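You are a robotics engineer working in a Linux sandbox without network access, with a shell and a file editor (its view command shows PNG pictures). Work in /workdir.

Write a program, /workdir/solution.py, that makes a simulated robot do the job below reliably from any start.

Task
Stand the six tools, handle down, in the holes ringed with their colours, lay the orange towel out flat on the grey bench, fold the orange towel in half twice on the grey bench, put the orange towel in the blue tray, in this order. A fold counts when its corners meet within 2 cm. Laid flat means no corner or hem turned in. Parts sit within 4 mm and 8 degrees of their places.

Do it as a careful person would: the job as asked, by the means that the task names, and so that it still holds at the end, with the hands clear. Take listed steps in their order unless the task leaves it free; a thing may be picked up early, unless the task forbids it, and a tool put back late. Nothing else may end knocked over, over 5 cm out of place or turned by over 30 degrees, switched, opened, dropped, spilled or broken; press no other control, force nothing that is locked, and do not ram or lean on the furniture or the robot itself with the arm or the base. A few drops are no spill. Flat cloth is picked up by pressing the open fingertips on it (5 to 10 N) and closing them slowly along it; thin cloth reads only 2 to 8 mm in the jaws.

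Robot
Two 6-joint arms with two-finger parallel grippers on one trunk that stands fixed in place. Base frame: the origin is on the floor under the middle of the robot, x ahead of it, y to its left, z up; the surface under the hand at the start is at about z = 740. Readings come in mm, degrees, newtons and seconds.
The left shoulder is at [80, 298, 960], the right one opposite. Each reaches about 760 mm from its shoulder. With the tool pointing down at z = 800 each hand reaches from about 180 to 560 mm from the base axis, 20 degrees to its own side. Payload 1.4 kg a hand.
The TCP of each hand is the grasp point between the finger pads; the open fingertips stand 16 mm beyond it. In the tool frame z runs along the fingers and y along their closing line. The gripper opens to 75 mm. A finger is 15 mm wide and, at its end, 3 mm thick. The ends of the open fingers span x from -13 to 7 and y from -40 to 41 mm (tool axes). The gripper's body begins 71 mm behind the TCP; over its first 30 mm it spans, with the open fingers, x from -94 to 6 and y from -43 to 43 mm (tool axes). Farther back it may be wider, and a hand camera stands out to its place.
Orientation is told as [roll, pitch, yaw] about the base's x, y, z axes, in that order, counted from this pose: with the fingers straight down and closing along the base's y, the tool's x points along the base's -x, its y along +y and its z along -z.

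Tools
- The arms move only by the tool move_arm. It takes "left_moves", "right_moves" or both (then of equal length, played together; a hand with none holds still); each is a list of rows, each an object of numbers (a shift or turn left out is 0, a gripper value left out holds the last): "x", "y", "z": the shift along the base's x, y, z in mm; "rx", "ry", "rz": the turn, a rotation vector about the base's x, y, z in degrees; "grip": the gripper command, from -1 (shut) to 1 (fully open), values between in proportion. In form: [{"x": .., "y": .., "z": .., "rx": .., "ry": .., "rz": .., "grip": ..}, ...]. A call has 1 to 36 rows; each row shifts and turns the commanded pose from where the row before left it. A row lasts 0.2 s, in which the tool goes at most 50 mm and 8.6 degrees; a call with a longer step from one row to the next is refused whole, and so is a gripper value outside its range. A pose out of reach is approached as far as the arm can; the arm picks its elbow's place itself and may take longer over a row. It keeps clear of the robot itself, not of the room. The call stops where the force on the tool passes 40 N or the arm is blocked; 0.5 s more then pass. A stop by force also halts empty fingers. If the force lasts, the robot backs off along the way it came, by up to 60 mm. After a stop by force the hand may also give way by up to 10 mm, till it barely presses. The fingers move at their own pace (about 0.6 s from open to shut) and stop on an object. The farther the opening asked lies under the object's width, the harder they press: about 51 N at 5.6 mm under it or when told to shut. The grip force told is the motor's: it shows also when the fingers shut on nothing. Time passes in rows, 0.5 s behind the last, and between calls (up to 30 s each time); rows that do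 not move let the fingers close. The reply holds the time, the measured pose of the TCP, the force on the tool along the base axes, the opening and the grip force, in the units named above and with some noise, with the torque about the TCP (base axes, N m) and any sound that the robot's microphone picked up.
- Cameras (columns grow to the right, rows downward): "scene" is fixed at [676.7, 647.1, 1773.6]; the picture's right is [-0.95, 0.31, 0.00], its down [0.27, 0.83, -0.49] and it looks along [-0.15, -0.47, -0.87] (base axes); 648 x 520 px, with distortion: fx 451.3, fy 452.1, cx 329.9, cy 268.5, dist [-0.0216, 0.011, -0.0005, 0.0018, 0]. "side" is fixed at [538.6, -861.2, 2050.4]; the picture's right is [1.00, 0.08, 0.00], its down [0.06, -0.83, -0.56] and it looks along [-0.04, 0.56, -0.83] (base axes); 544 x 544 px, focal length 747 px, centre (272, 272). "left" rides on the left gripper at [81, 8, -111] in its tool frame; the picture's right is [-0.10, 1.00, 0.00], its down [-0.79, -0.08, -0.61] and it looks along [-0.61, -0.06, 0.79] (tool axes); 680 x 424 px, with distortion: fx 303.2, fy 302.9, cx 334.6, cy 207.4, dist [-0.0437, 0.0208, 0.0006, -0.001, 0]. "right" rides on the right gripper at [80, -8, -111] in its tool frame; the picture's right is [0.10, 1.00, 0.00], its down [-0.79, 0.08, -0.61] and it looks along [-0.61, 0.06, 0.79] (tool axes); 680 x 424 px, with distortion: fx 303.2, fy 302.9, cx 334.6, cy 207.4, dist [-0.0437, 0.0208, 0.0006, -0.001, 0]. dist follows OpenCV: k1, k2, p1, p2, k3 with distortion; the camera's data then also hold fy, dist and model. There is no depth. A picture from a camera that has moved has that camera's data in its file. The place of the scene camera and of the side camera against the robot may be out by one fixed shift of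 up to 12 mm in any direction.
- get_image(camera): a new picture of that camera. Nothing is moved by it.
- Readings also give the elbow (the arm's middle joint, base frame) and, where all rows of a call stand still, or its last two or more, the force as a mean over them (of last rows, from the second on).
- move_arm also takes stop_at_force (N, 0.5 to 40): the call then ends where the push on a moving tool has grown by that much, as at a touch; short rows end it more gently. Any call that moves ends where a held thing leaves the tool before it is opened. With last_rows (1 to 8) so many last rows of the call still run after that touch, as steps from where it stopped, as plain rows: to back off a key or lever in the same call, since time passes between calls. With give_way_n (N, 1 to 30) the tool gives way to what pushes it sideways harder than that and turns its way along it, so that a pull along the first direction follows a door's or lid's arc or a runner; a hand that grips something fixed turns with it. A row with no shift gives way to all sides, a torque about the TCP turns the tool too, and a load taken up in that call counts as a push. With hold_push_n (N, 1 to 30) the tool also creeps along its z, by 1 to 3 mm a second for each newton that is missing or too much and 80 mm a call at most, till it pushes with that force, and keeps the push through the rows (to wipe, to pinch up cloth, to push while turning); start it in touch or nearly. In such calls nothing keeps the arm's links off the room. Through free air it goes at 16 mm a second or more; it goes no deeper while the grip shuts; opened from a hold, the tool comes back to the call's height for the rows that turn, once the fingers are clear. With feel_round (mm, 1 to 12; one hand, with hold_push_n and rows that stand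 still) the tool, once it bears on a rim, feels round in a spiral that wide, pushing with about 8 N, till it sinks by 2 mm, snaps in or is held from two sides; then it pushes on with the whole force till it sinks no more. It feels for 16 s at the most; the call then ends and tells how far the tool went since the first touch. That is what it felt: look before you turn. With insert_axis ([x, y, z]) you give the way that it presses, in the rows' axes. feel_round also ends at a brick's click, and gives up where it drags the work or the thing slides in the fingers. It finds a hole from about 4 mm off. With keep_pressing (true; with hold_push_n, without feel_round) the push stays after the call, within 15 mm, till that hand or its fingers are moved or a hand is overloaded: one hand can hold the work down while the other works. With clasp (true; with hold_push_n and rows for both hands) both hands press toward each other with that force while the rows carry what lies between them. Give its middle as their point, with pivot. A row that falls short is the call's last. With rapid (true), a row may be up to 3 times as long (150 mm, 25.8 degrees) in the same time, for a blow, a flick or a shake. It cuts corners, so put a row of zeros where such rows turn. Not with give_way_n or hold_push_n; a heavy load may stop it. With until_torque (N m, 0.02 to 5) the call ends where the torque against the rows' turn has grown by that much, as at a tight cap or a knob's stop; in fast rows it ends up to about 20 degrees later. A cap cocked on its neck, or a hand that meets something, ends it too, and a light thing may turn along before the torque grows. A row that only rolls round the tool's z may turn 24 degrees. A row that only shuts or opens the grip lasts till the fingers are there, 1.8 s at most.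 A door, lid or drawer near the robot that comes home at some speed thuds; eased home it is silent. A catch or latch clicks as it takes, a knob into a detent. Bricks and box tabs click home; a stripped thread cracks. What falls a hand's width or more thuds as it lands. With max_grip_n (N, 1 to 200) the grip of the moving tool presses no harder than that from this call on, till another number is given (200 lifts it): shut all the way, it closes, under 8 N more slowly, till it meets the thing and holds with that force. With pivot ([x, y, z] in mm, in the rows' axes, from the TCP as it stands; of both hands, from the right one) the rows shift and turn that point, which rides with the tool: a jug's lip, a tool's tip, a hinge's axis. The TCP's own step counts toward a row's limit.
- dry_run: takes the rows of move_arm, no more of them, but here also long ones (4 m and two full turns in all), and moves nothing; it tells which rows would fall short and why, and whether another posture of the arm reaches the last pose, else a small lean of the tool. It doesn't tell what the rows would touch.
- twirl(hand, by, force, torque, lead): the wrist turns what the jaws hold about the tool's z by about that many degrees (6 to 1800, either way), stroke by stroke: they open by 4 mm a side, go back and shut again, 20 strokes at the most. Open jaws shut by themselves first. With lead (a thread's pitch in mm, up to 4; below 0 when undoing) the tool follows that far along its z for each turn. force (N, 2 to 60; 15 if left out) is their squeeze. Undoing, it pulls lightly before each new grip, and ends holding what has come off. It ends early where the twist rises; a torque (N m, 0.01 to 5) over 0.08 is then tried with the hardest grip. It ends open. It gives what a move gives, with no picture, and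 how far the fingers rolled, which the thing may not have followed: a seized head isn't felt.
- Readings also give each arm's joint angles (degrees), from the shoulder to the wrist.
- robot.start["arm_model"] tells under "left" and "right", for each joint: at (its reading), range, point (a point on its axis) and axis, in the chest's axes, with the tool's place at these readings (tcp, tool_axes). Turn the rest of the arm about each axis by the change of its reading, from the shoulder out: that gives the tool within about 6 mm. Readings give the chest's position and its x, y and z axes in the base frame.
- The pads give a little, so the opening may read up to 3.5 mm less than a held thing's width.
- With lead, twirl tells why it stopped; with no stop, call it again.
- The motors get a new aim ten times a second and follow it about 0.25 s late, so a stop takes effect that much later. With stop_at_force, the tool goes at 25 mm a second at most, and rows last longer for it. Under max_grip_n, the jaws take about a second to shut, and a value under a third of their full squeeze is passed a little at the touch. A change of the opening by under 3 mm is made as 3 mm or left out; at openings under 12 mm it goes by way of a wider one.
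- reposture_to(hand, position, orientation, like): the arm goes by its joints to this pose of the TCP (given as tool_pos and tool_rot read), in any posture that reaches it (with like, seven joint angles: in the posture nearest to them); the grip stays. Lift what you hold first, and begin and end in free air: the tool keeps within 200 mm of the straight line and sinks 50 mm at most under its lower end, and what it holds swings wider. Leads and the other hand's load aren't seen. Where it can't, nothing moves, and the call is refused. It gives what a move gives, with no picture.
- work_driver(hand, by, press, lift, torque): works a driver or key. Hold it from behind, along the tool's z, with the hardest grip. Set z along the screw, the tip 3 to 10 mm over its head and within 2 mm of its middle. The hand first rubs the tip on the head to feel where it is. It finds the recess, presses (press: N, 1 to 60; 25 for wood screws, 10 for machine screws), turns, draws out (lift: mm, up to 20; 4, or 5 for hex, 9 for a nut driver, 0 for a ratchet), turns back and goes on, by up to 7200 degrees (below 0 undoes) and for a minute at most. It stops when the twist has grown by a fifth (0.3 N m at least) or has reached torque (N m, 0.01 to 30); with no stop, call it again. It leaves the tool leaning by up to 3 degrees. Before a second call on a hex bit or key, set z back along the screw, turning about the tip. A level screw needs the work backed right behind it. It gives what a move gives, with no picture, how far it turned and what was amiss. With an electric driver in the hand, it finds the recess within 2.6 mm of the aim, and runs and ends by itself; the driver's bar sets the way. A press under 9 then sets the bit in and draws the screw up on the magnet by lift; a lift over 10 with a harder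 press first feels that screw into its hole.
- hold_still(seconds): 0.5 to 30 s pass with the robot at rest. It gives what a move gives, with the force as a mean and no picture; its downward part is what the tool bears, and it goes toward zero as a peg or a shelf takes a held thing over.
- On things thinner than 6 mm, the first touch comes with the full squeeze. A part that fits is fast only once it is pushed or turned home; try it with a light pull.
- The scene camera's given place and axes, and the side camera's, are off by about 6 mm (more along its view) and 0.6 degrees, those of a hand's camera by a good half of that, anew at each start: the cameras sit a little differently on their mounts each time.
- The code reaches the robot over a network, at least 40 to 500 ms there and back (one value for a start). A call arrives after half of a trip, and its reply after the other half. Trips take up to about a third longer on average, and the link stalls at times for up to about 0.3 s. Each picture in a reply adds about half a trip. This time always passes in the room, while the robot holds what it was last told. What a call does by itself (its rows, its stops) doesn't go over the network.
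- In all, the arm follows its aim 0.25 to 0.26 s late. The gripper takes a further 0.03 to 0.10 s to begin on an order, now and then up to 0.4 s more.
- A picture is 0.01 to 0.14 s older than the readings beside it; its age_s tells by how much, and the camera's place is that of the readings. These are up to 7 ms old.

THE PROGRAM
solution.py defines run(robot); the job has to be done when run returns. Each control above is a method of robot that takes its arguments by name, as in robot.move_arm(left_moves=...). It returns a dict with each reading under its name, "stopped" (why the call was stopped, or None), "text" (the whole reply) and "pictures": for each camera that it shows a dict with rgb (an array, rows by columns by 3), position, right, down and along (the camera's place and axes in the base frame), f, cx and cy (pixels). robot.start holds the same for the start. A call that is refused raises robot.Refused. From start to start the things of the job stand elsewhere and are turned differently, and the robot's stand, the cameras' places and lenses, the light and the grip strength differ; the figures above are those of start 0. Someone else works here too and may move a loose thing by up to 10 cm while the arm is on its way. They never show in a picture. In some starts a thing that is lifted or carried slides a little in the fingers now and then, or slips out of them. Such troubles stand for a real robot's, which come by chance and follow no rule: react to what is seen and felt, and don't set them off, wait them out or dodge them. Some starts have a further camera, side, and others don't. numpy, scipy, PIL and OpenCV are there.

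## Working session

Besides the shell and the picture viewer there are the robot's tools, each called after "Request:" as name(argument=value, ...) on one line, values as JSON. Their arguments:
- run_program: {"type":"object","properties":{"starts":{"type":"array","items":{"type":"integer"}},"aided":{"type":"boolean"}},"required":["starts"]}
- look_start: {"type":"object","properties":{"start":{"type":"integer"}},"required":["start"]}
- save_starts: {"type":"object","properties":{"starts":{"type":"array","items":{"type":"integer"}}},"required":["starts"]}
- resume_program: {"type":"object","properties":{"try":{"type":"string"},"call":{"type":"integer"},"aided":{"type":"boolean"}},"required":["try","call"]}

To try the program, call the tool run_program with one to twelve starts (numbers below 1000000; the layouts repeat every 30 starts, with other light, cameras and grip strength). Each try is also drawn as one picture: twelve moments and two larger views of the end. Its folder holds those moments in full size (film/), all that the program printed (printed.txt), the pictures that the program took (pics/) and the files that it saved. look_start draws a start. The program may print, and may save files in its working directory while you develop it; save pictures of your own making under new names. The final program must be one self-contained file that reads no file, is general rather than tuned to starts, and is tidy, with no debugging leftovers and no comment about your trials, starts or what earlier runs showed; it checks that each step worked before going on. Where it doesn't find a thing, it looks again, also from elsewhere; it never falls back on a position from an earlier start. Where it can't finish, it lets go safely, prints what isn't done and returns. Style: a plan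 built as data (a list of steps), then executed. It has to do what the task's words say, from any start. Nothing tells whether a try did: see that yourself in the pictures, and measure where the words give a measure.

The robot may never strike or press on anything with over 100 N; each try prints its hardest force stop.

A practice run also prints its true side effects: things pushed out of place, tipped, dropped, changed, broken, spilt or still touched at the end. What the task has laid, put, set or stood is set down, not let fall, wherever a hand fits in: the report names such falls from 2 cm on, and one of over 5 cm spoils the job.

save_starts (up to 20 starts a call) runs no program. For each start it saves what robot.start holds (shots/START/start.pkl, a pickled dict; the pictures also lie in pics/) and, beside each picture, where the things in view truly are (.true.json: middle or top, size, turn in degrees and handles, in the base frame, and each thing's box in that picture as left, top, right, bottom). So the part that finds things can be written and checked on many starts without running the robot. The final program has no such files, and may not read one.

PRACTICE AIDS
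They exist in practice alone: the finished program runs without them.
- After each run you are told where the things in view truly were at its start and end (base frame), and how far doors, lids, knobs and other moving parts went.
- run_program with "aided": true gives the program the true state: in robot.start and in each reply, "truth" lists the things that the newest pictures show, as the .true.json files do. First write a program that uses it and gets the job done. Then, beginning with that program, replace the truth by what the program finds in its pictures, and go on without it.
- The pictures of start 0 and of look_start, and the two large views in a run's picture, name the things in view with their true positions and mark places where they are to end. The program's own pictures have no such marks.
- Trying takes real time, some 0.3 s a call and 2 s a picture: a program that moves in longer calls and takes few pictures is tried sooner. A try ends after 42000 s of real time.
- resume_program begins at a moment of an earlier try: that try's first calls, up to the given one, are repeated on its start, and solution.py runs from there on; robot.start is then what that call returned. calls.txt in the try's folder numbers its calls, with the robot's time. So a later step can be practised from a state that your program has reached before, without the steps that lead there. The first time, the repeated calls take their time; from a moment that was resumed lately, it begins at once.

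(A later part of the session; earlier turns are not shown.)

```bash
cd /workdir/dev; cat src/70_cloth.py src/72_tray.py src/74_flatten.py
```

```text
# ---------------------------------------------------------------- handling cloth

# A tip is pinched along its middle line, with the outer finger on the bench beside it.
TIP_OPENING, TIP_DEPTH = 60.0, 47.0
SLIDE_REACH = 612.0
ONE_LAYER = 5.6  # the most that a single layer reads in the jaws


def rub(rig, grips, opening, widths, force):
    """Presses the fingertips down while they go through these widths; from the opening to the last width, each hand goes from its first pose to its second."""
    aims = {}
    for arm, grip in grips.items():
        track = [arm.joints_for(raised(pose_between(*grip, (w - opening) / (widths[-1] - opening)), 1)) for w in np.append(widths[0], widths)]
        aims[arm] = [a + arm.lean_for(q, -(force + 0.3 * (k % 2)) * UP) for k, (a, q) in enumerate(zip(arm.aims(track), track))]
    return rig.play(aims, dict.fromkeys(grips, [None, None, *widths[1:]]), rest=3)


def pinch(rig, grips, opening, force=4.0):
    """Presses the open fingertips on the cloth, closes them slowly along it, and tells whether they hold some.

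    grips gives each arm's poses in touch with the bench, as it begins to close and as it ends."""
    poses = {arm: pose for arm, (pose, _) in grips.items()}
    rig.move({arm: [raised(pose, 24)] for arm, pose in poses.items()}, speed=110, openings=dict.fromkeys(grips, opening), rest=2)
    rig.settle({arm: raised(pose, 24) for arm, pose in poses.items()}, 1.6, 16 * UP, (1, 1, 0.3), tries=3)
    rig.move({arm: [raised(pose, 3)] for arm, pose in poses.items()}, speed=45, rest=1)
    LOG('  low', *[x for arm, pose in poses.items() for x in (tips_of(arm.pose) - tips_of(pose), arm.force)])
    for _ in range(3):
        if rub(rig, grips, opening, np.append(np.linspace(min(max(arm.width for arm in grips), opening), 13, 9), 0), force):
            break
    LOG('  shut', *[x for arm, (_, pose) in grips.items() for x in (tips_of(arm.pose) - tips_of(pose), arm.force, arm.width)], CORNERS())
    return all(map(is_holding, grips))


def slide(scene, strokes, force=1.5):
    """Presses the shut fingertips lightly on the cloth and slides them; strokes lists each hand's points, with the axes that it should have there."""
    rig, stages = scene.rig, []
    poses = {arm: tips_at(*strokes[arm][0]) if arm in strokes else arm.pose for arm in rig.arms.values()}
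    for places in zip(*strokes.values()):
        poses = free_poses(scene, dict(zip(strokes, places)), poses)
        stages.append({arm: poses[arm] for arm in strokes})
    LOG('   stages', {arm.name[0]: ' '.join('%d/%d/%d/%d' % (yaw_of(p[1]), np.degrees(np.arccos(np.clip(-p[1][2, 2], -1, 1))), arm.slack(p), scene.room(arm, p, 0, s.get(rig.other(arm)))) for s in stages for p in [s[arm]]) for arm in strokes})
    first, last = stages[0], stages[-1]
    travel(scene, {arm: raised(pose, 32) for arm, pose in first.items()}, dict.fromkeys(first, 0), rest=2)
    rig.settle({arm: raised(pose, 24) for arm, pose in first.items()}, 3.0, 16 * UP, (1, 1, 0.3), tries=2)
    rig.move({arm: [raised(pose, -2)] for arm, pose in first.items()}, speed=45, rest=3, push=-force * UP)
    LOG('  pressed', force, *[x for arm, pose in first.items() for x in (arm.name[0], tips_of(arm.pose) - tips_of(pose), arm.force)], CORNERS())
    offsets = {arm: tips_of(arm.pose) - tips_of(pose) for arm, pose in first.items()}
    leads = dict.fromkeys(first, np.zeros(3))
    for stage in stages[1:] + [last] * 5:
        rig.move({arm: [(p + offsets[arm] + leads[arm], R)] for arm, (p, R) in stage.items()}, speed=45, rest=2, push=-force * UP)
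        misses = {arm: at_height(tips_of(pose) + offsets[arm] - tips_of(arm.pose), 0) for arm, pose in stage.items()}
        LOG('  slid', *[x for arm in stage for x in (arm.name[0], 'miss', tips_of(stage[arm]) + offsets[arm] - tips_of(arm.pose), arm.force)], CORNERS())
        if stage is last:
            misses = {arm: miss for arm, miss in misses.items() if miss @ unit(strokes[arm][-1][0] - strokes[arm][-2][0]) > 3}
        if not misses:
            break
        leads.update({arm: leads[arm] + miss * min(1.2 if stage is last else 0.7, 9 / length(miss)) for arm, miss in misses.items()})
    rig.move({arm: [raised(arm.pose, 45)] for arm in first}, speed=80, rest=0)


def check_holding(arms):
    for arm in arms:
        if not is_holding(arm):
            raise Failure('the towel is not in the %s hand' % arm.name)


def carry_cloth(scene, ways, speed=130.0, rest=1):
    done = carry(scene, ways, speed, rest)
    check_holding(ways)
    if not done:
        raise Failure('the arms were stopped: %s' % scene.rig.stopped)


def draw(scene, ways, speed=130.0, rest=1):
    """Takes held tips through points, each given against the workplace with the heading in which the cloth runs from the hand."""
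    origin = at_height(scene.workplace, BENCH)
    carry_cloth(scene, {arm: [(origin + point, rz(inward) @ scene.holds[arm]) for point, inward in way] for arm, way in ways.items()}, speed, rest)


def let_go(scene, ways, opening):
    """Opens the hands while they take their first step, and moves them on; ways lists each hand's shifts from where it is."""
    rig = scene.rig
    poses = {arm: arm.pose for arm in ways}
    rig.move({arm: [shifted(poses[arm], way[0])] for arm, way in ways.items()}, speed=60, openings=dict.fromkeys(ways, opening), rest=3)
    carry(scene, {arm: [(tips_of(poses[arm]) + shift, poses[arm][1]) for shift in way[1:]] for arm, way in ways.items()}, speed=90, rest=0)


def tip_pose(scene, arm, tip):
    """The cost and pose for pinching a tip, best with the hand's front toward its own side of the cloth, and never across the tray's wall."""
    point = tip.point + (TIP_DEPTH - TIP_OPENING / 2) * along(tip.inward) + floor_under(scene, tip.point) * UP
    swerves = [swerve for swerve in (*range(-50, 51, 10), *range(130, 231, 10))
               if scene.tray.gap(point + np.outer(np.linspace(-36, 36, 9), along(tip.inward + swerve))).min() > 14]
    options = [(abs(wrap(swerve, 180)) + 30 * (swerve > 90) + 0.4 * abs(lean), tips_at(point, hand_axes(tip.inward + 90 * arm.side + swerve, lean)))
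               for swerve in swerves for lean in (0, 8, 16, 22, 28, 33, 38, 43, -8, -16)]
    return cheapest(scene, arm, options, TIP_OPENING, scene.rig.other(arm).pose, (0, 70))


def floor_under(scene, point):
    """The height above the bench of what lies under a point."""
    on_board = (abs(scene.board.to_local(point)[:2]) < BOARD_HALF).all()
    return BOARD_TOP if on_board else TRAY_FLOOR * (abs(scene.tray.to_local(point)[:2]) < TRAY_HALF).all()


def reach_tip(scene, arm, tip):
    cost, pose = tip_pose(scene, arm, tip)
    if cost > 160:
        raise Failure('the %s hand cannot get at the towel' % arm.name)
    return pose


def sight_tip(scene, arm, tip):
    """Takes the open hand over a tip, and returns the tip as the hand sees it from there."""
    first = tip
    for _ in range(3):
        travel(scene, {arm: raised(reach_tip(scene, arm, tip), 70)}, {arm: TIP_OPENING}, rest=4)
        if tip.flaw == SHAPELESS:
            break
        view = look(scene, arm.name)
        DUMP('tip', [view])
        footprint, sought = towel_footprint([view]), tip
        tip = footprint.tip_near(sought.point, 35) or footprint.end_toward(first.inward + 180, first.point, 0.6)
        LOG('  tip', arm.name, *sought, 'seen', *tip, CORNERS())
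        if length(tip.point - sought.point) < 40:
            break
    return tip


def note_hold(scene, arm, pose, inward):
    scene.holds[arm] = hand_axes(90 * arm.side + wrap(yaw_of(pose[1]) - inward + 90, 180))


def take_tip(scene, arm, tip):
    """Pinches a tip, harder if the first pinch misses, and lifts it a little; tells whether it was a clean corner."""
    for force in (2.5 if tip.flaw == SHAPELESS else 4.0, 8.0):
        tip = sight_tip(scene, arm, tip)
        pose = reach_tip(scene, arm, tip)
        if length(turn_of(pose[1] @ arm.pose[1].T)) > 25:
            travel(scene, {arm: raised(pose, 70)}, rest=0)
        if pinch(scene.rig, {arm: (pose, shifted(pose, 8 * along(tip.inward)))}, TIP_OPENING, force):
            carry(scene, {arm: [(tips_of(pose) + 45 * UP + 20 * along(tip.inward), pose[1])]})
            if is_holding(arm):
                break
        LOG('TROUBLE missed', CORNERS())
    check_holding([arm])
    note_hold(scene, arm, pose, tip.inward)
    return tip.flaw < 0.3 and arm.width < ONE_LAYER


def put_down(scene):
    """Lets go of any cloth; if it is lifted, it is first hung over the middle of the bench and lowered there or, failing that, where it is."""
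    rig = scene.rig
    arms = [arm for arm in rig.arms.values() if is_holding(arm)]
    if not arms:
        return
    both, ways = len(arms) == 2, {}
    for arm in arms:
        place, R = at_height(scene.workplace + [205, 135 * arm.side * both], BENCH + 30), hand_axes(yaw_of(arm.pose[1]))
        ways[arm] = [(place + (270 if both else 400) * UP, R), (place, R)]
    try:
        if max(tips_of(arm.pose)[2] for arm in arms) > BENCH + 35:
            if not both:
                travel(scene, {rig.other(arms[0]): rest_pose(rig.other(arms[0]))}, rest=0)
            carry(scene, ways, speed=110)
        let_go(scene, dict.fromkeys(arms, [8 * UP, 110 * UP]), 45)
    except Failure as failure:
        LOG('TROUBLE put down', failure)
        drops = {arm: next((drop for drop in range(5, 500, 5) if scene.room(arm, raised(arm.pose, -drop), 45) < 20), 5) - 5 for arm in arms}
        rig.move({arm: [raised(arm.pose, -drop)] for arm, drop in drops.items()}, speed=80)
        rig.grip(arms, [45] * 3)


# ---------------------------------------------------------------- making room between the board and the tray

WALL_OPENING = 40.0
NEAREST_TRAY = 400.0  # nearer to the robot, the hand has no room to lay the towel into it


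def find_tray(scene, views):
    """Finds the tray in the views or, failing that, from several places of the right hand."""
    for xy in ((450, -320), (330, -300), (560, -330), (450, -150), (450, -480), None):
        if fit_tray(scene, views):
            return scene.book_tray()
        views = [look(scene, 'right')] if xy and look_at(scene.rig, scene.rig.right, at_height(xy, BENCH), 430) else []
    raise Failure('the tray is not in view')


def wall_grip(scene, goal, towel):
    """The hand's pose, in the tray's frame, that takes a wall clear of the towel and can take it to the goal."""
    tray, arm, options = scene.tray, scene.rig.right, []
    for normal, (out, half) in zip((0, 90, 180, 270), (TRAY_HALF, TRAY_HALF[::-1]) * 2):
        for s in np.arange(-120, 121, 20):
            point = (out - TRAY_WALL / 2) * along(normal) + s * along(normal + 90)
            near_towel = (length(towel.cells - tray.to_base(point)[:2]) < 45).any()
            options += [(0.15 * abs(s) + 0.6 * abs(lean) + 15 * (normal % 180 == 0) + 100 * near_towel, tips_at(point + 13 * UP, hand_axes(normal + yaw, lean)))
                        for yaw in (-90, 90) for lean in (0, 10, 20, 30, -10) if abs(s) < half - 25]
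    for _, grip in sorted(options, key=lambda option: option[0]):
        poses = [raised(chain(frame, grip), lift) for frame in (tray.pose, goal) for lift in (0, 70)]
        if all(arm.slack(pose) > SLACK_WANTED for pose in poses) and all(scene.room(arm, pose, WALL_OPENING, but=tray) > 12 for pose in poses):
            return grip
    raise Failure('the hand cannot get at the tray')


def shift_tray(scene, goal, towel):
    """Slides the tray by its wall to the goal."""
    rig, arm, before = scene.rig, scene.rig.right, scene.tray
    change = np.append(goal.place[:2] - before.place[:2], wrap(goal.yaw - before.yaw, 180))
    grip = wall_grip(scene, Tray(before.place + change).pose, towel)
    travel(scene, {arm: raised(scene.tray.placed(grip), 70)}, {arm: WALL_OPENING}, rest=4)
    view = look(scene, 'right')
    DUMP('wall', [view])
    seen = fit_tray(scene, [view]) or fit_tray(scene, [view] + [look(scene, name) for name in rig.fixed])
    if not seen or length(scene.tray.pose[0] - before.pose[0]) > 40 or abs(scene.tray.yaw - before.yaw) > 10:
        raise Failure('the tray has moved')
    tray, goal, scene.tray_touched = scene.tray, Tray(scene.tray.place + change), True
    rig.move({arm: [raised(tray.placed(grip), 30)]}, speed=90, rest=2)
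    rig.settle({arm: raised(tray.placed(grip), 30)}, 2.5, tries=2)
    rig.move({arm: [tray.placed(grip)]}, speed=50, rest=2)
    rig.grip([arm], [26, 13, 0], rest=2)
    LOG('  wall', arm.width, grip[0], goal.place, arm.force)
    if arm.width < 9:
        held = chain(undo(arm.pose), tray.pose)
        rig.move({arm: [raised(chain(goal.pose, undo(held)), 2)]}, speed=60, rest=3)
        middle, axes = chain(arm.pose, held)
        scene.tray = Tray((*middle[:2], heading(axes[:, 0])))
    let_go(scene, {arm: [2 * UP, 70 * UP]}, 30)


def plan_workplace(scene):
    """Chooses where the towel is to lie; returns the tray as it has to stand for that."""
    board, home = scene.board.to_base(board_outline()), scene.tray_home
    left, right = min(board[:, 1].min(), scene.stand.to_base(box_corners((STAND_X - 27, -110, 0), (STAND_X + 27, 110, 0)))[:, 1].min()), home.corners[:, 1].max()
    half = TOWEL_WIDTH / 2
    y = min(left - half - 28, max(right + half + 62, 0))
    scene.workplace = np.array([np.clip(min(board[:, 0].min(), home.corners[:, 0].min()) + 8, 245, 272), y])
    LOG('workplace', scene.workplace, left, right, 'moved', scene.tray_moved, TRUTH('blue tray') and (TRUTH('blue tray')['centre'], TRUTH('blue tray')['yaw']))
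    x = max(home.place[0], NEAREST_TRAY)
    if right < y - half - 48:
        return Tray((x, *home.place[1:]))
    return Tray((x, min(y - half - 62 - TRAY_HALF[1], home.place[1]), 0))


def make_room(scene):
    """Sees to it that the towel has room to lie flat; returns fresh views of the bench."""
    rig = scene.rig
    for tries in range(5):
        views = overview(scene, [rig.left, rig.right])
        DUMP('over', views)
        find_tray(scene, views[1:3])
        goal = plan_workplace(scene)
        if scene.tray.corners[:, 1].max() < scene.workplace[1] - TOWEL_WIDTH / 2 - 42 and (tries or scene.tray.is_near(goal, 32, 15)):
            return views
        try:
            shift_tray(scene, goal, towel_footprint(views))
        except Failure as failure:
            LOG('TROUBLE', failure)
    raise Failure('the tray leaves no room for the towel')


def return_tray(scene):
    """Puts the tray back if it had to make much room, or was dragged."""
    rig = scene.rig
    for _ in range(5):
        views = overview(scene, [rig.right])
        find_tray(scene, views[:2])
        LOG('  home', scene.tray_moved)
        if scene.tray.is_near(scene.tray_home, 22, 12):
            return
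        try:
            shift_tray(scene, scene.tray_home, towel_footprint(views, BENCH + 15))
        except Failure as failure:
            LOG('TROUBLE', failure)
    raise Failure('the tray is not back in its place')


# ---------------------------------------------------------------- laying the towel flat
< truncated lines 278-279 >

EDGE_INSET = TIP_DEPTH / np.sqrt(2)
# Throws: how far out and how high the hands are, row by row. They swing the hanging towel out and drop it, so that its end cannot tuck under.
THROW_END = (168, 490), (202, 497), (278, 500), (320, 500), (318, 495), (280, 460), (247, 396), (220, 325), (197, 290)
THROW_FLAPS = (330, 290), (285, 275), (248, 252), (216, 220), (186, 187), (156, 155), (125, 120)
THROW_NEAR = (298, 422), (290, 431), (216, 427), (138, 434), (135, 435), (188, 371), (209, 297), (216, 236), (222, 213)
THROW_FAR = (180, 420), (235, 426), (320, 432), (375, 430), (375, 420), (345, 385), (310, 315), (275, 245), (230, 195), (195, 170)
TIME_LIMIT = 5400.0  # s, after which the towel is left as it is
HEM_SPAN = 250.0  # between hands that hold a short hem taut by its corners


def find_towel(scene, views):
    """The towel's footprint in the views or, failing that, as the hands see it from other places."""
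    for xy in ((450, -250), (600, -50), (450, 250), (300, 60), (450, -480), None):
        footprint = towel_footprint(views)
        if footprint.box() is not None:
            return footprint
        if xy:
            arm = scene.rig.left if xy[1] > 0 else scene.rig.right
            withdraw(scene.rig)
            views = [look(scene, arm.name)] if look_at(scene.rig, arm, at_height(xy, BENCH), 430) else []
    raise Failure('it is nowhere to be seen')


def peel(scene, corners, layers):
    """Pinches the uppermost of so many layers by its corners, each given by its place and the heading outward; returns where the hands saw them.

    The fingers pass over the layers under it; they are set lower if they catch nothing, and higher if they catch two."""
    rig, tips = scene.rig, {}
    for arm, (corner, outward) in corners.items():
        top = BENCH + floor_under(scene, at_height(corner, BENCH)) + LAYER * layers + 1
        view = peer(scene, arm, at_height(corner, top), -UP, outward + 180)
        tips[arm] = Tip(at_height(layer_corners(view, corner, outward, top)[0] if view else corner, BENCH), outward + 180, 0)
    poses = {arm: raised(reach_tip(scene, arm, tip), LAYER * layers - 3.5) for arm, tip in tips.items()}
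    for arm, pose in poses.items():
        note_hold(scene, arm, pose, tips[arm].inward)
        LOG('  PEEL', layers, arm.name, tips[arm].point, tips[arm].inward, yaw_of(pose[1]), CORNERS())
    travel(scene, {arm: raised(pose, 45) for arm, pose in poses.items()}, dict.fromkeys(poses, TIP_OPENING), rest=0)
    for n in range(3):
        if n:
            rig.move({arm: [raised(pose, 4)] for arm, pose in poses.items()}, speed=50, openings=dict.fromkeys(poses, TIP_OPENING), rest=2)
        pinch(rig, {arm: (pose, shifted(pose, 8 * along(tips[arm].inward))) for arm, pose in poses.items()}, TIP_OPENING, 0.3)
        LOG('  PEELED', n, *[x for arm, pose in poses.items() for x in (arm.name, tips_of(pose)[2] - BENCH, tips_of(arm.pose)[2] - BENCH, arm.width)], CORNERS())
        poses = {arm: raised(pose, 3 if is_holding(arm) else -3) for arm, pose in poses.items() if not 1 < arm.width < ONE_LAYER}
        if not poses:
            break
    return tips


def lift_tips(scene, tips):
    carry_cloth(scene, {arm: [(tips_of(arm.pose) + 45 * UP + 20 * along(tip.inward), arm.pose[1])] for arm, tip in tips.items()})


def unfold(scene):
    """Takes the halved towel by the corners of its upper layer, and throws it open."""
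    yaw, scene.open_side = frame_yaw(scene.towel), None
    lift_tips(scene, peel(scene, {arm: (scene.towel[OWN_CORNERS[arm.name][1]], yaw + 45 * arm.side) for arm in scene.rig.arms.values()}, 2))
    lay_near(scene, 160)


def pick_up(scene, footprint):
    """Takes the towel by a tip or, if it lies folded or tips have not served, by its upper layer; returns the hand that has it."""
    rig, middle = scene.rig, at_height(footprint.cells.mean(0), BENCH)
    ends = [footprint.end_toward(a) for a in range(0, 360, 45)] + footprint.tips()
    within = [Tip(end.point + 50 * along(end.inward), end.inward, SHAPELESS) for end in ends]
    scene.pickups += 1
    open_side, scene.open_side = scene.open_side, None
    if open_side is not None and footprint.is_packet():
        lift_tips(scene, peel(scene, {rig.right: (footprint.end_toward(open_side).point, open_side)}, 4 if footprint.area < 0.4 * TOWEL_LENGTH * TOWEL_WIDTH else 2))
        return rig.right
    layered = open_side is not None or scene.pickups % 4 == 0 or footprint.is_packet()
    toward = 0.5 * layered * along(-45) if open_side is None else 1.5 * along(open_side)
    for tips in [ends] * (not layered) + [within, [Tip(middle, a, SHAPELESS) for a in range(0, 360, 90)]]:
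        options = [(tip_pose(scene, arm, tip)[0] + 400 * tip.flaw - 0.6 * length(tip.point - middle) + 60 * (arm is rig.left)
                    - (tip.point - middle) @ toward, arm, tip) for tip in tips for arm in (rig.right, rig.left)]
        _, arm, tip = min(options, key=lambda option: option[0])
        try:
            take_tip(scene, arm, tip)
            return arm
        except Failure as failure:
            LOG('TROUBLE', failure, CORNERS())
            put_down(scene)
            travel(scene, {arm: rest_pose(arm)})
    raise Failure('neither hand gets hold of the towel')


def throw(scene, ways, rows):
    """Plays a throw; ways turns its rows into the hands' ways."""
    draw(scene, ways(rows[:1]), speed=110, rest=6)
    LOG('  hang', *[arm.width for arm in scene.rig.arms.values()], CORNERS())
    t = _STATE['t']
    draw(scene, ways(rows[1:]), speed=None)
    LOG('  thrown', _STATE['t'] - t, len(rows), *[tips_of(arm.pose) - at_height(scene.workplace, BENCH) for arm in ways(rows)], CORNERS())


def side_by_side(scene, y, gap, inward, rows):
    """Both hands' ways through these distances and heights; the cloth runs from the right hand in the inward heading, and mirrored from the left."""
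    return {arm: [((x, y + arm.side * gap / 2, height), -inward * arm.side) for x, height in rows] for arm in scene.rig.arms.values()}


def stretch(scene):
    """Lifts the towel with both hands and draws them apart until it is taut; returns how far apart they are then."""
    def span():
        return length(tips_of(scene.rig.left.pose) - tips_of(scene.rig.right.pose))

    draw(scene, side_by_side(scene, -25, np.clip(span(), 215, 380), 90, [(200, 200), (270, 300)]), rest=0)
    for gap in (285, 380, 470):
        if gap > span() + 30:
            draw(scene, side_by_side(scene, -25, gap, 90, [(270, 300)]), speed=70, rest=2)
            LOG('  stretch', gap, span(), *[x for arm in scene.rig.arms.values() for x in (arm.width, arm.force)], CORNERS())
            if span() < gap - 18:
                break
    return span()


def trail(scene, arm):
    """Lets the towel hang from one hand and trails it on the bench; returns its end or, if that hung short, its cleanest tip."""
    other, inward = scene.rig.other(arm), -40 * arm.side

    def ways(rows):
        return {arm: [(np.array([25, 170 * arm.side, height]) + out * along(inward), inward) for out, height in rows]}

    travel(scene, {other: rest_pose(other)}, rest=0)
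    draw(scene, ways([(230, 250), (THROW_END[0][0], 440)]), speed=150, rest=0)
    throw(scene, ways, THROW_END)
    draw(scene, ways([(0, 190)]))
    views = overview(scene, [other])
    DUMP('trail', views)
    footprint, hand = towel_footprint(views), at_height(tips_of(arm.pose), BENCH)
    tips = [footprint.end_toward(inward)]
    LOG('  trail', tips_of(arm.pose), *tips[0], length(tips[0].point - hand), CORNERS())
    if length(tips[0].point - hand) < 300:
        tips += [tip for tip in footprint.tips() if length(tip.point - hand) > 130 and tip_pose(scene, other, tip)[0] < 120]
    return min(tips, key=lambda tip: 700 * tip.flaw - length(tip.point - hand))


def take_diagonal(scene, footprint):
    """Takes the towel by a tip, and then by its end, hand over hand, until they hold opposite corners; returns how far apart these are."""
    arm = pick_up(scene, footprint)
    for _ in range(4):
        other = scene.rig.other(arm)
        take_tip(scene, other, trail(scene, arm))
        span = stretch(scene)
        if span > 385:
            return span
        let_go(scene, {arm: [np.array([0, -10 * arm.side, 0]), np.array([0, 50 * arm.side, 50])]}, 50)
        arm = other
    raise Failure('the towel does not hang out')


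def trade_corner(scene, span):
    """Trails the towel by its diagonal; the hand that is farther from the free corner then takes that one, which puts a short hem between the hands."""
    rig, middle = scene.rig, at_height((scene.workplace[0] + 215, 0), BENCH)
    for _ in range(2):
        throw(scene, partial(side_by_side, scene, -25, span - 8, 90), THROW_FLAPS)
        draw(scene, side_by_side(scene, -scene.workplace[1], span - 15, 90, [(55, 75)]), speed=110, rest=3)
        views = [look(scene, name) for name in [*SIDES, *rig.fixed]]
        DUMP('tips', views)
        footprint = towel_footprint(views)
        tips = [tip for tip in footprint.tips() if length(tip.point - middle) < 190] + [footprint.end_toward(0, middle)]
        tip = min(tips, key=lambda tip: 400 * tip.flaw - tip.point[0])
        LOG('  flaps', 0, scene.workplace, [(t.point[:2].astype(int).tolist(), round(float(t.flaw), 2)) for t in tips], CORNERS())
        if tip.flaw < 0.3 and tip.point[0] > middle[0] - 35:
            break
    arm = max(rig.arms.values(), key=lambda arm: length(tips_of(arm.pose) - tip.point))
    carry(scene, {arm: [(at_height(scene.workplace + [110, 135 * arm.side], BENCH + 30), hand_axes(yaw_of(arm.pose[1])))]}, speed=110)
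    let_go(scene, {arm: [8 * UP, 110 * UP]}, 45)
    take_tip(scene, arm, tip)


def near_hem(scene, footprint):
    """The left and the right tip of a short hem that lies toward the robot and in reach, or None."""
    rig, found = scene.rig, []
    tips = [tip for tip in footprint.tips() if tip.flaw < 0.4] + [footprint.end_toward(a) for a in (135, -135)]
    for left in tips:
        for right in tips:
            span, run = length(left.point - right.point), heading(right.point - left.point)
            angles = wrap(np.array([left.inward - run, run + 180 - right.inward]))
            if 235 < span < 325 and abs(wrap(run + 90)) < 40 and abs(angles - 45).max() < 40:
                cost = max(tip_pose(scene, rig.left, left)[0], tip_pose(scene, rig.right, right)[0])
                LOG('  hem', left.point, right.point, span, angles, left.flaw, right.flaw, cost, footprint.area)
                found += [(left.flaw + right.flaw + (abs(span - 292) + abs(angles - 45).sum()) / 100, left, right)] * bool(cost < 150)
    return min(found, key=lambda hem: hem[0])[1:] if found and footprint.area > 0.58 * TOWEL_LENGTH * TOWEL_WIDTH else None


def lay_near(scene, inward):
    """Throws the towel toward the robot by the held hem, so that the other hem lies clean and near."""
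    ways = partial(side_by_side, scene, -25, HEM_SPAN, inward)
    draw(scene, ways([(230, 200), (THROW_NEAR[0][0], 380)]), rest=0)
    throw(scene, ways, THROW_NEAR)
    draw(scene, ways([(335, 190), (335, 35)]))
    LOG('  AWAY', 2, scene.workplace, CORNERS())
    let_go(scene, dict.fromkeys(scene.rig.arms.values(), [8 * UP, 110 * UP]), 50)


def lay_far(scene):
    """Throws the towel out by the held hem, and draws it flat toward the robot."""
    ways = partial(side_by_side, scene, -4, HEM_SPAN, 20)
    draw(scene, ways([(171, 200), (THROW_FAR[0][0], 380)]), rest=0)
    throw(scene, ways, THROW_FAR)
    draw(scene, side_by_side(scene, -4, HEM_SPAN, 45, [(EDGE_INSET + 55, 45), (EDGE_INSET, 10)]), speed=90, rest=2)
    LOG('  TOWARD', 3, scene.workplace, CORNERS())
    let_go(scene, {arm: [np.array([-3, 3 * arm.side, 6]), np.array([-12, 12 * arm.side, 70])] for arm in scene.rig.arms.values()}, 40)


def smooth(scene):
    """Strokes that end of the spread towel outward which is farther from where it should lie."""
    rig, corners = scene.rig, scene.towel
    shifts = rectangle(scene.workplace + [TOWEL_LENGTH / 2 - 2, 0], 0, (TOWEL_LENGTH / 2 + 8, TOWEL_WIDTH / 2 + 2)) - corners
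    shifts[:, 0] = [min(shifts[0, 0], -3), min(shifts[1, 0], -3), max(shifts[2, 0], 3), max(shifts[3, 0], 3)]
    strokes = {}
    for arm, k in zip((rig.left, rig.right), max(([0, 1], [3, 2]), key=lambda end: length(shifts[end]).max())):
        inward, across = unit(corners[3 - k] - corners[k]), unit(corners[k ^ 1] - corners[k])
        points, shift = corners[k] + 35 * across + np.outer(np.arange(40, 200, 5), inward), shifts[k] * min(1, 65 / length(shifts[k]))
        point = points[(length(points + shift - arm_base(arm.side)[:2]) < SLIDE_REACH).argmax()]
        ends = [at_height(p, BENCH + LAYER) for p in (point, point + shift)]
        R = free_pose(scene, arm, max(ends, key=lambda p: length(p - arm_base(arm.side))), hand_axes(heading(ends[0] - arm_base(arm.side)) - 35 * arm.side), 0)[1]
        strokes[arm] = [(p, R) for p in ends]
    LOG('  SMOOTH', 'near' if k == 1 else 'far', *[x[0][:2] for s in strokes.values() for x in s], CORNERS())
    slide(scene, strokes)


def lies_flat(scene, views):
    """Whether the towel lies flat, and on the workplace."""
    return lies_as(FLAT, scene, views) and length(scene.towel[:2].mean(0) - scene.workplace) < 35 and abs(frame_yaw(scene.towel)) < 6


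def lay_flat(scene):
    """Spreads the towel out on the workplace, whatever state it is in.

    A spread towel is smoothed and a near hem is thrown out; if that does not do, the towel is turned end for end, and at last taken up anew."""
    arms, hems, strokes = list(scene.rig.arms.values()), 0, 0
    while scene.rig.time < TIME_LIMIT:
        views = make_room(scene)
        if lies_flat(scene, views):
            scene.open_side = None
            return
        LOG('UNFLAT', REPORT())
        footprint = find_towel(scene, views)
        strokes = strokes + 1 if strokes < 4 and lies_as(SPREAD, scene, views) and length(scene.towel[:2].mean(0) - scene.workplace) < 90 else 0
        scene.tray_touched = True
        try:
            if strokes:
                smooth(scene)
                continue
            if scene.open_side is not None and lies_as(DOUBLED, scene, views):
                unfold(scene)
                continue
            hem = near_hem(scene, footprint) if hems < 7 else None
            hems = hems + 1 if hem else 0
            if not hem:
                trade_corner(scene, take_diagonal(scene, footprint))
                lay_near(scene, 160)
            elif all([take_tip(scene, arm, tip) for arm, tip in zip(arms, hem)]) and hems % 4:
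                lay_far(scene)
            else:
                lay_near(scene, 20)
        except TROUBLES as failure:
            print('Taking the towel up again: %s.' % failure)
            LOG('TROUBLE', failure, CORNERS(), '' if isinstance(failure, Failure) else traceback.format_exc())
            put_down(scene)
    raise Failure('it does not come to lie flat')
```

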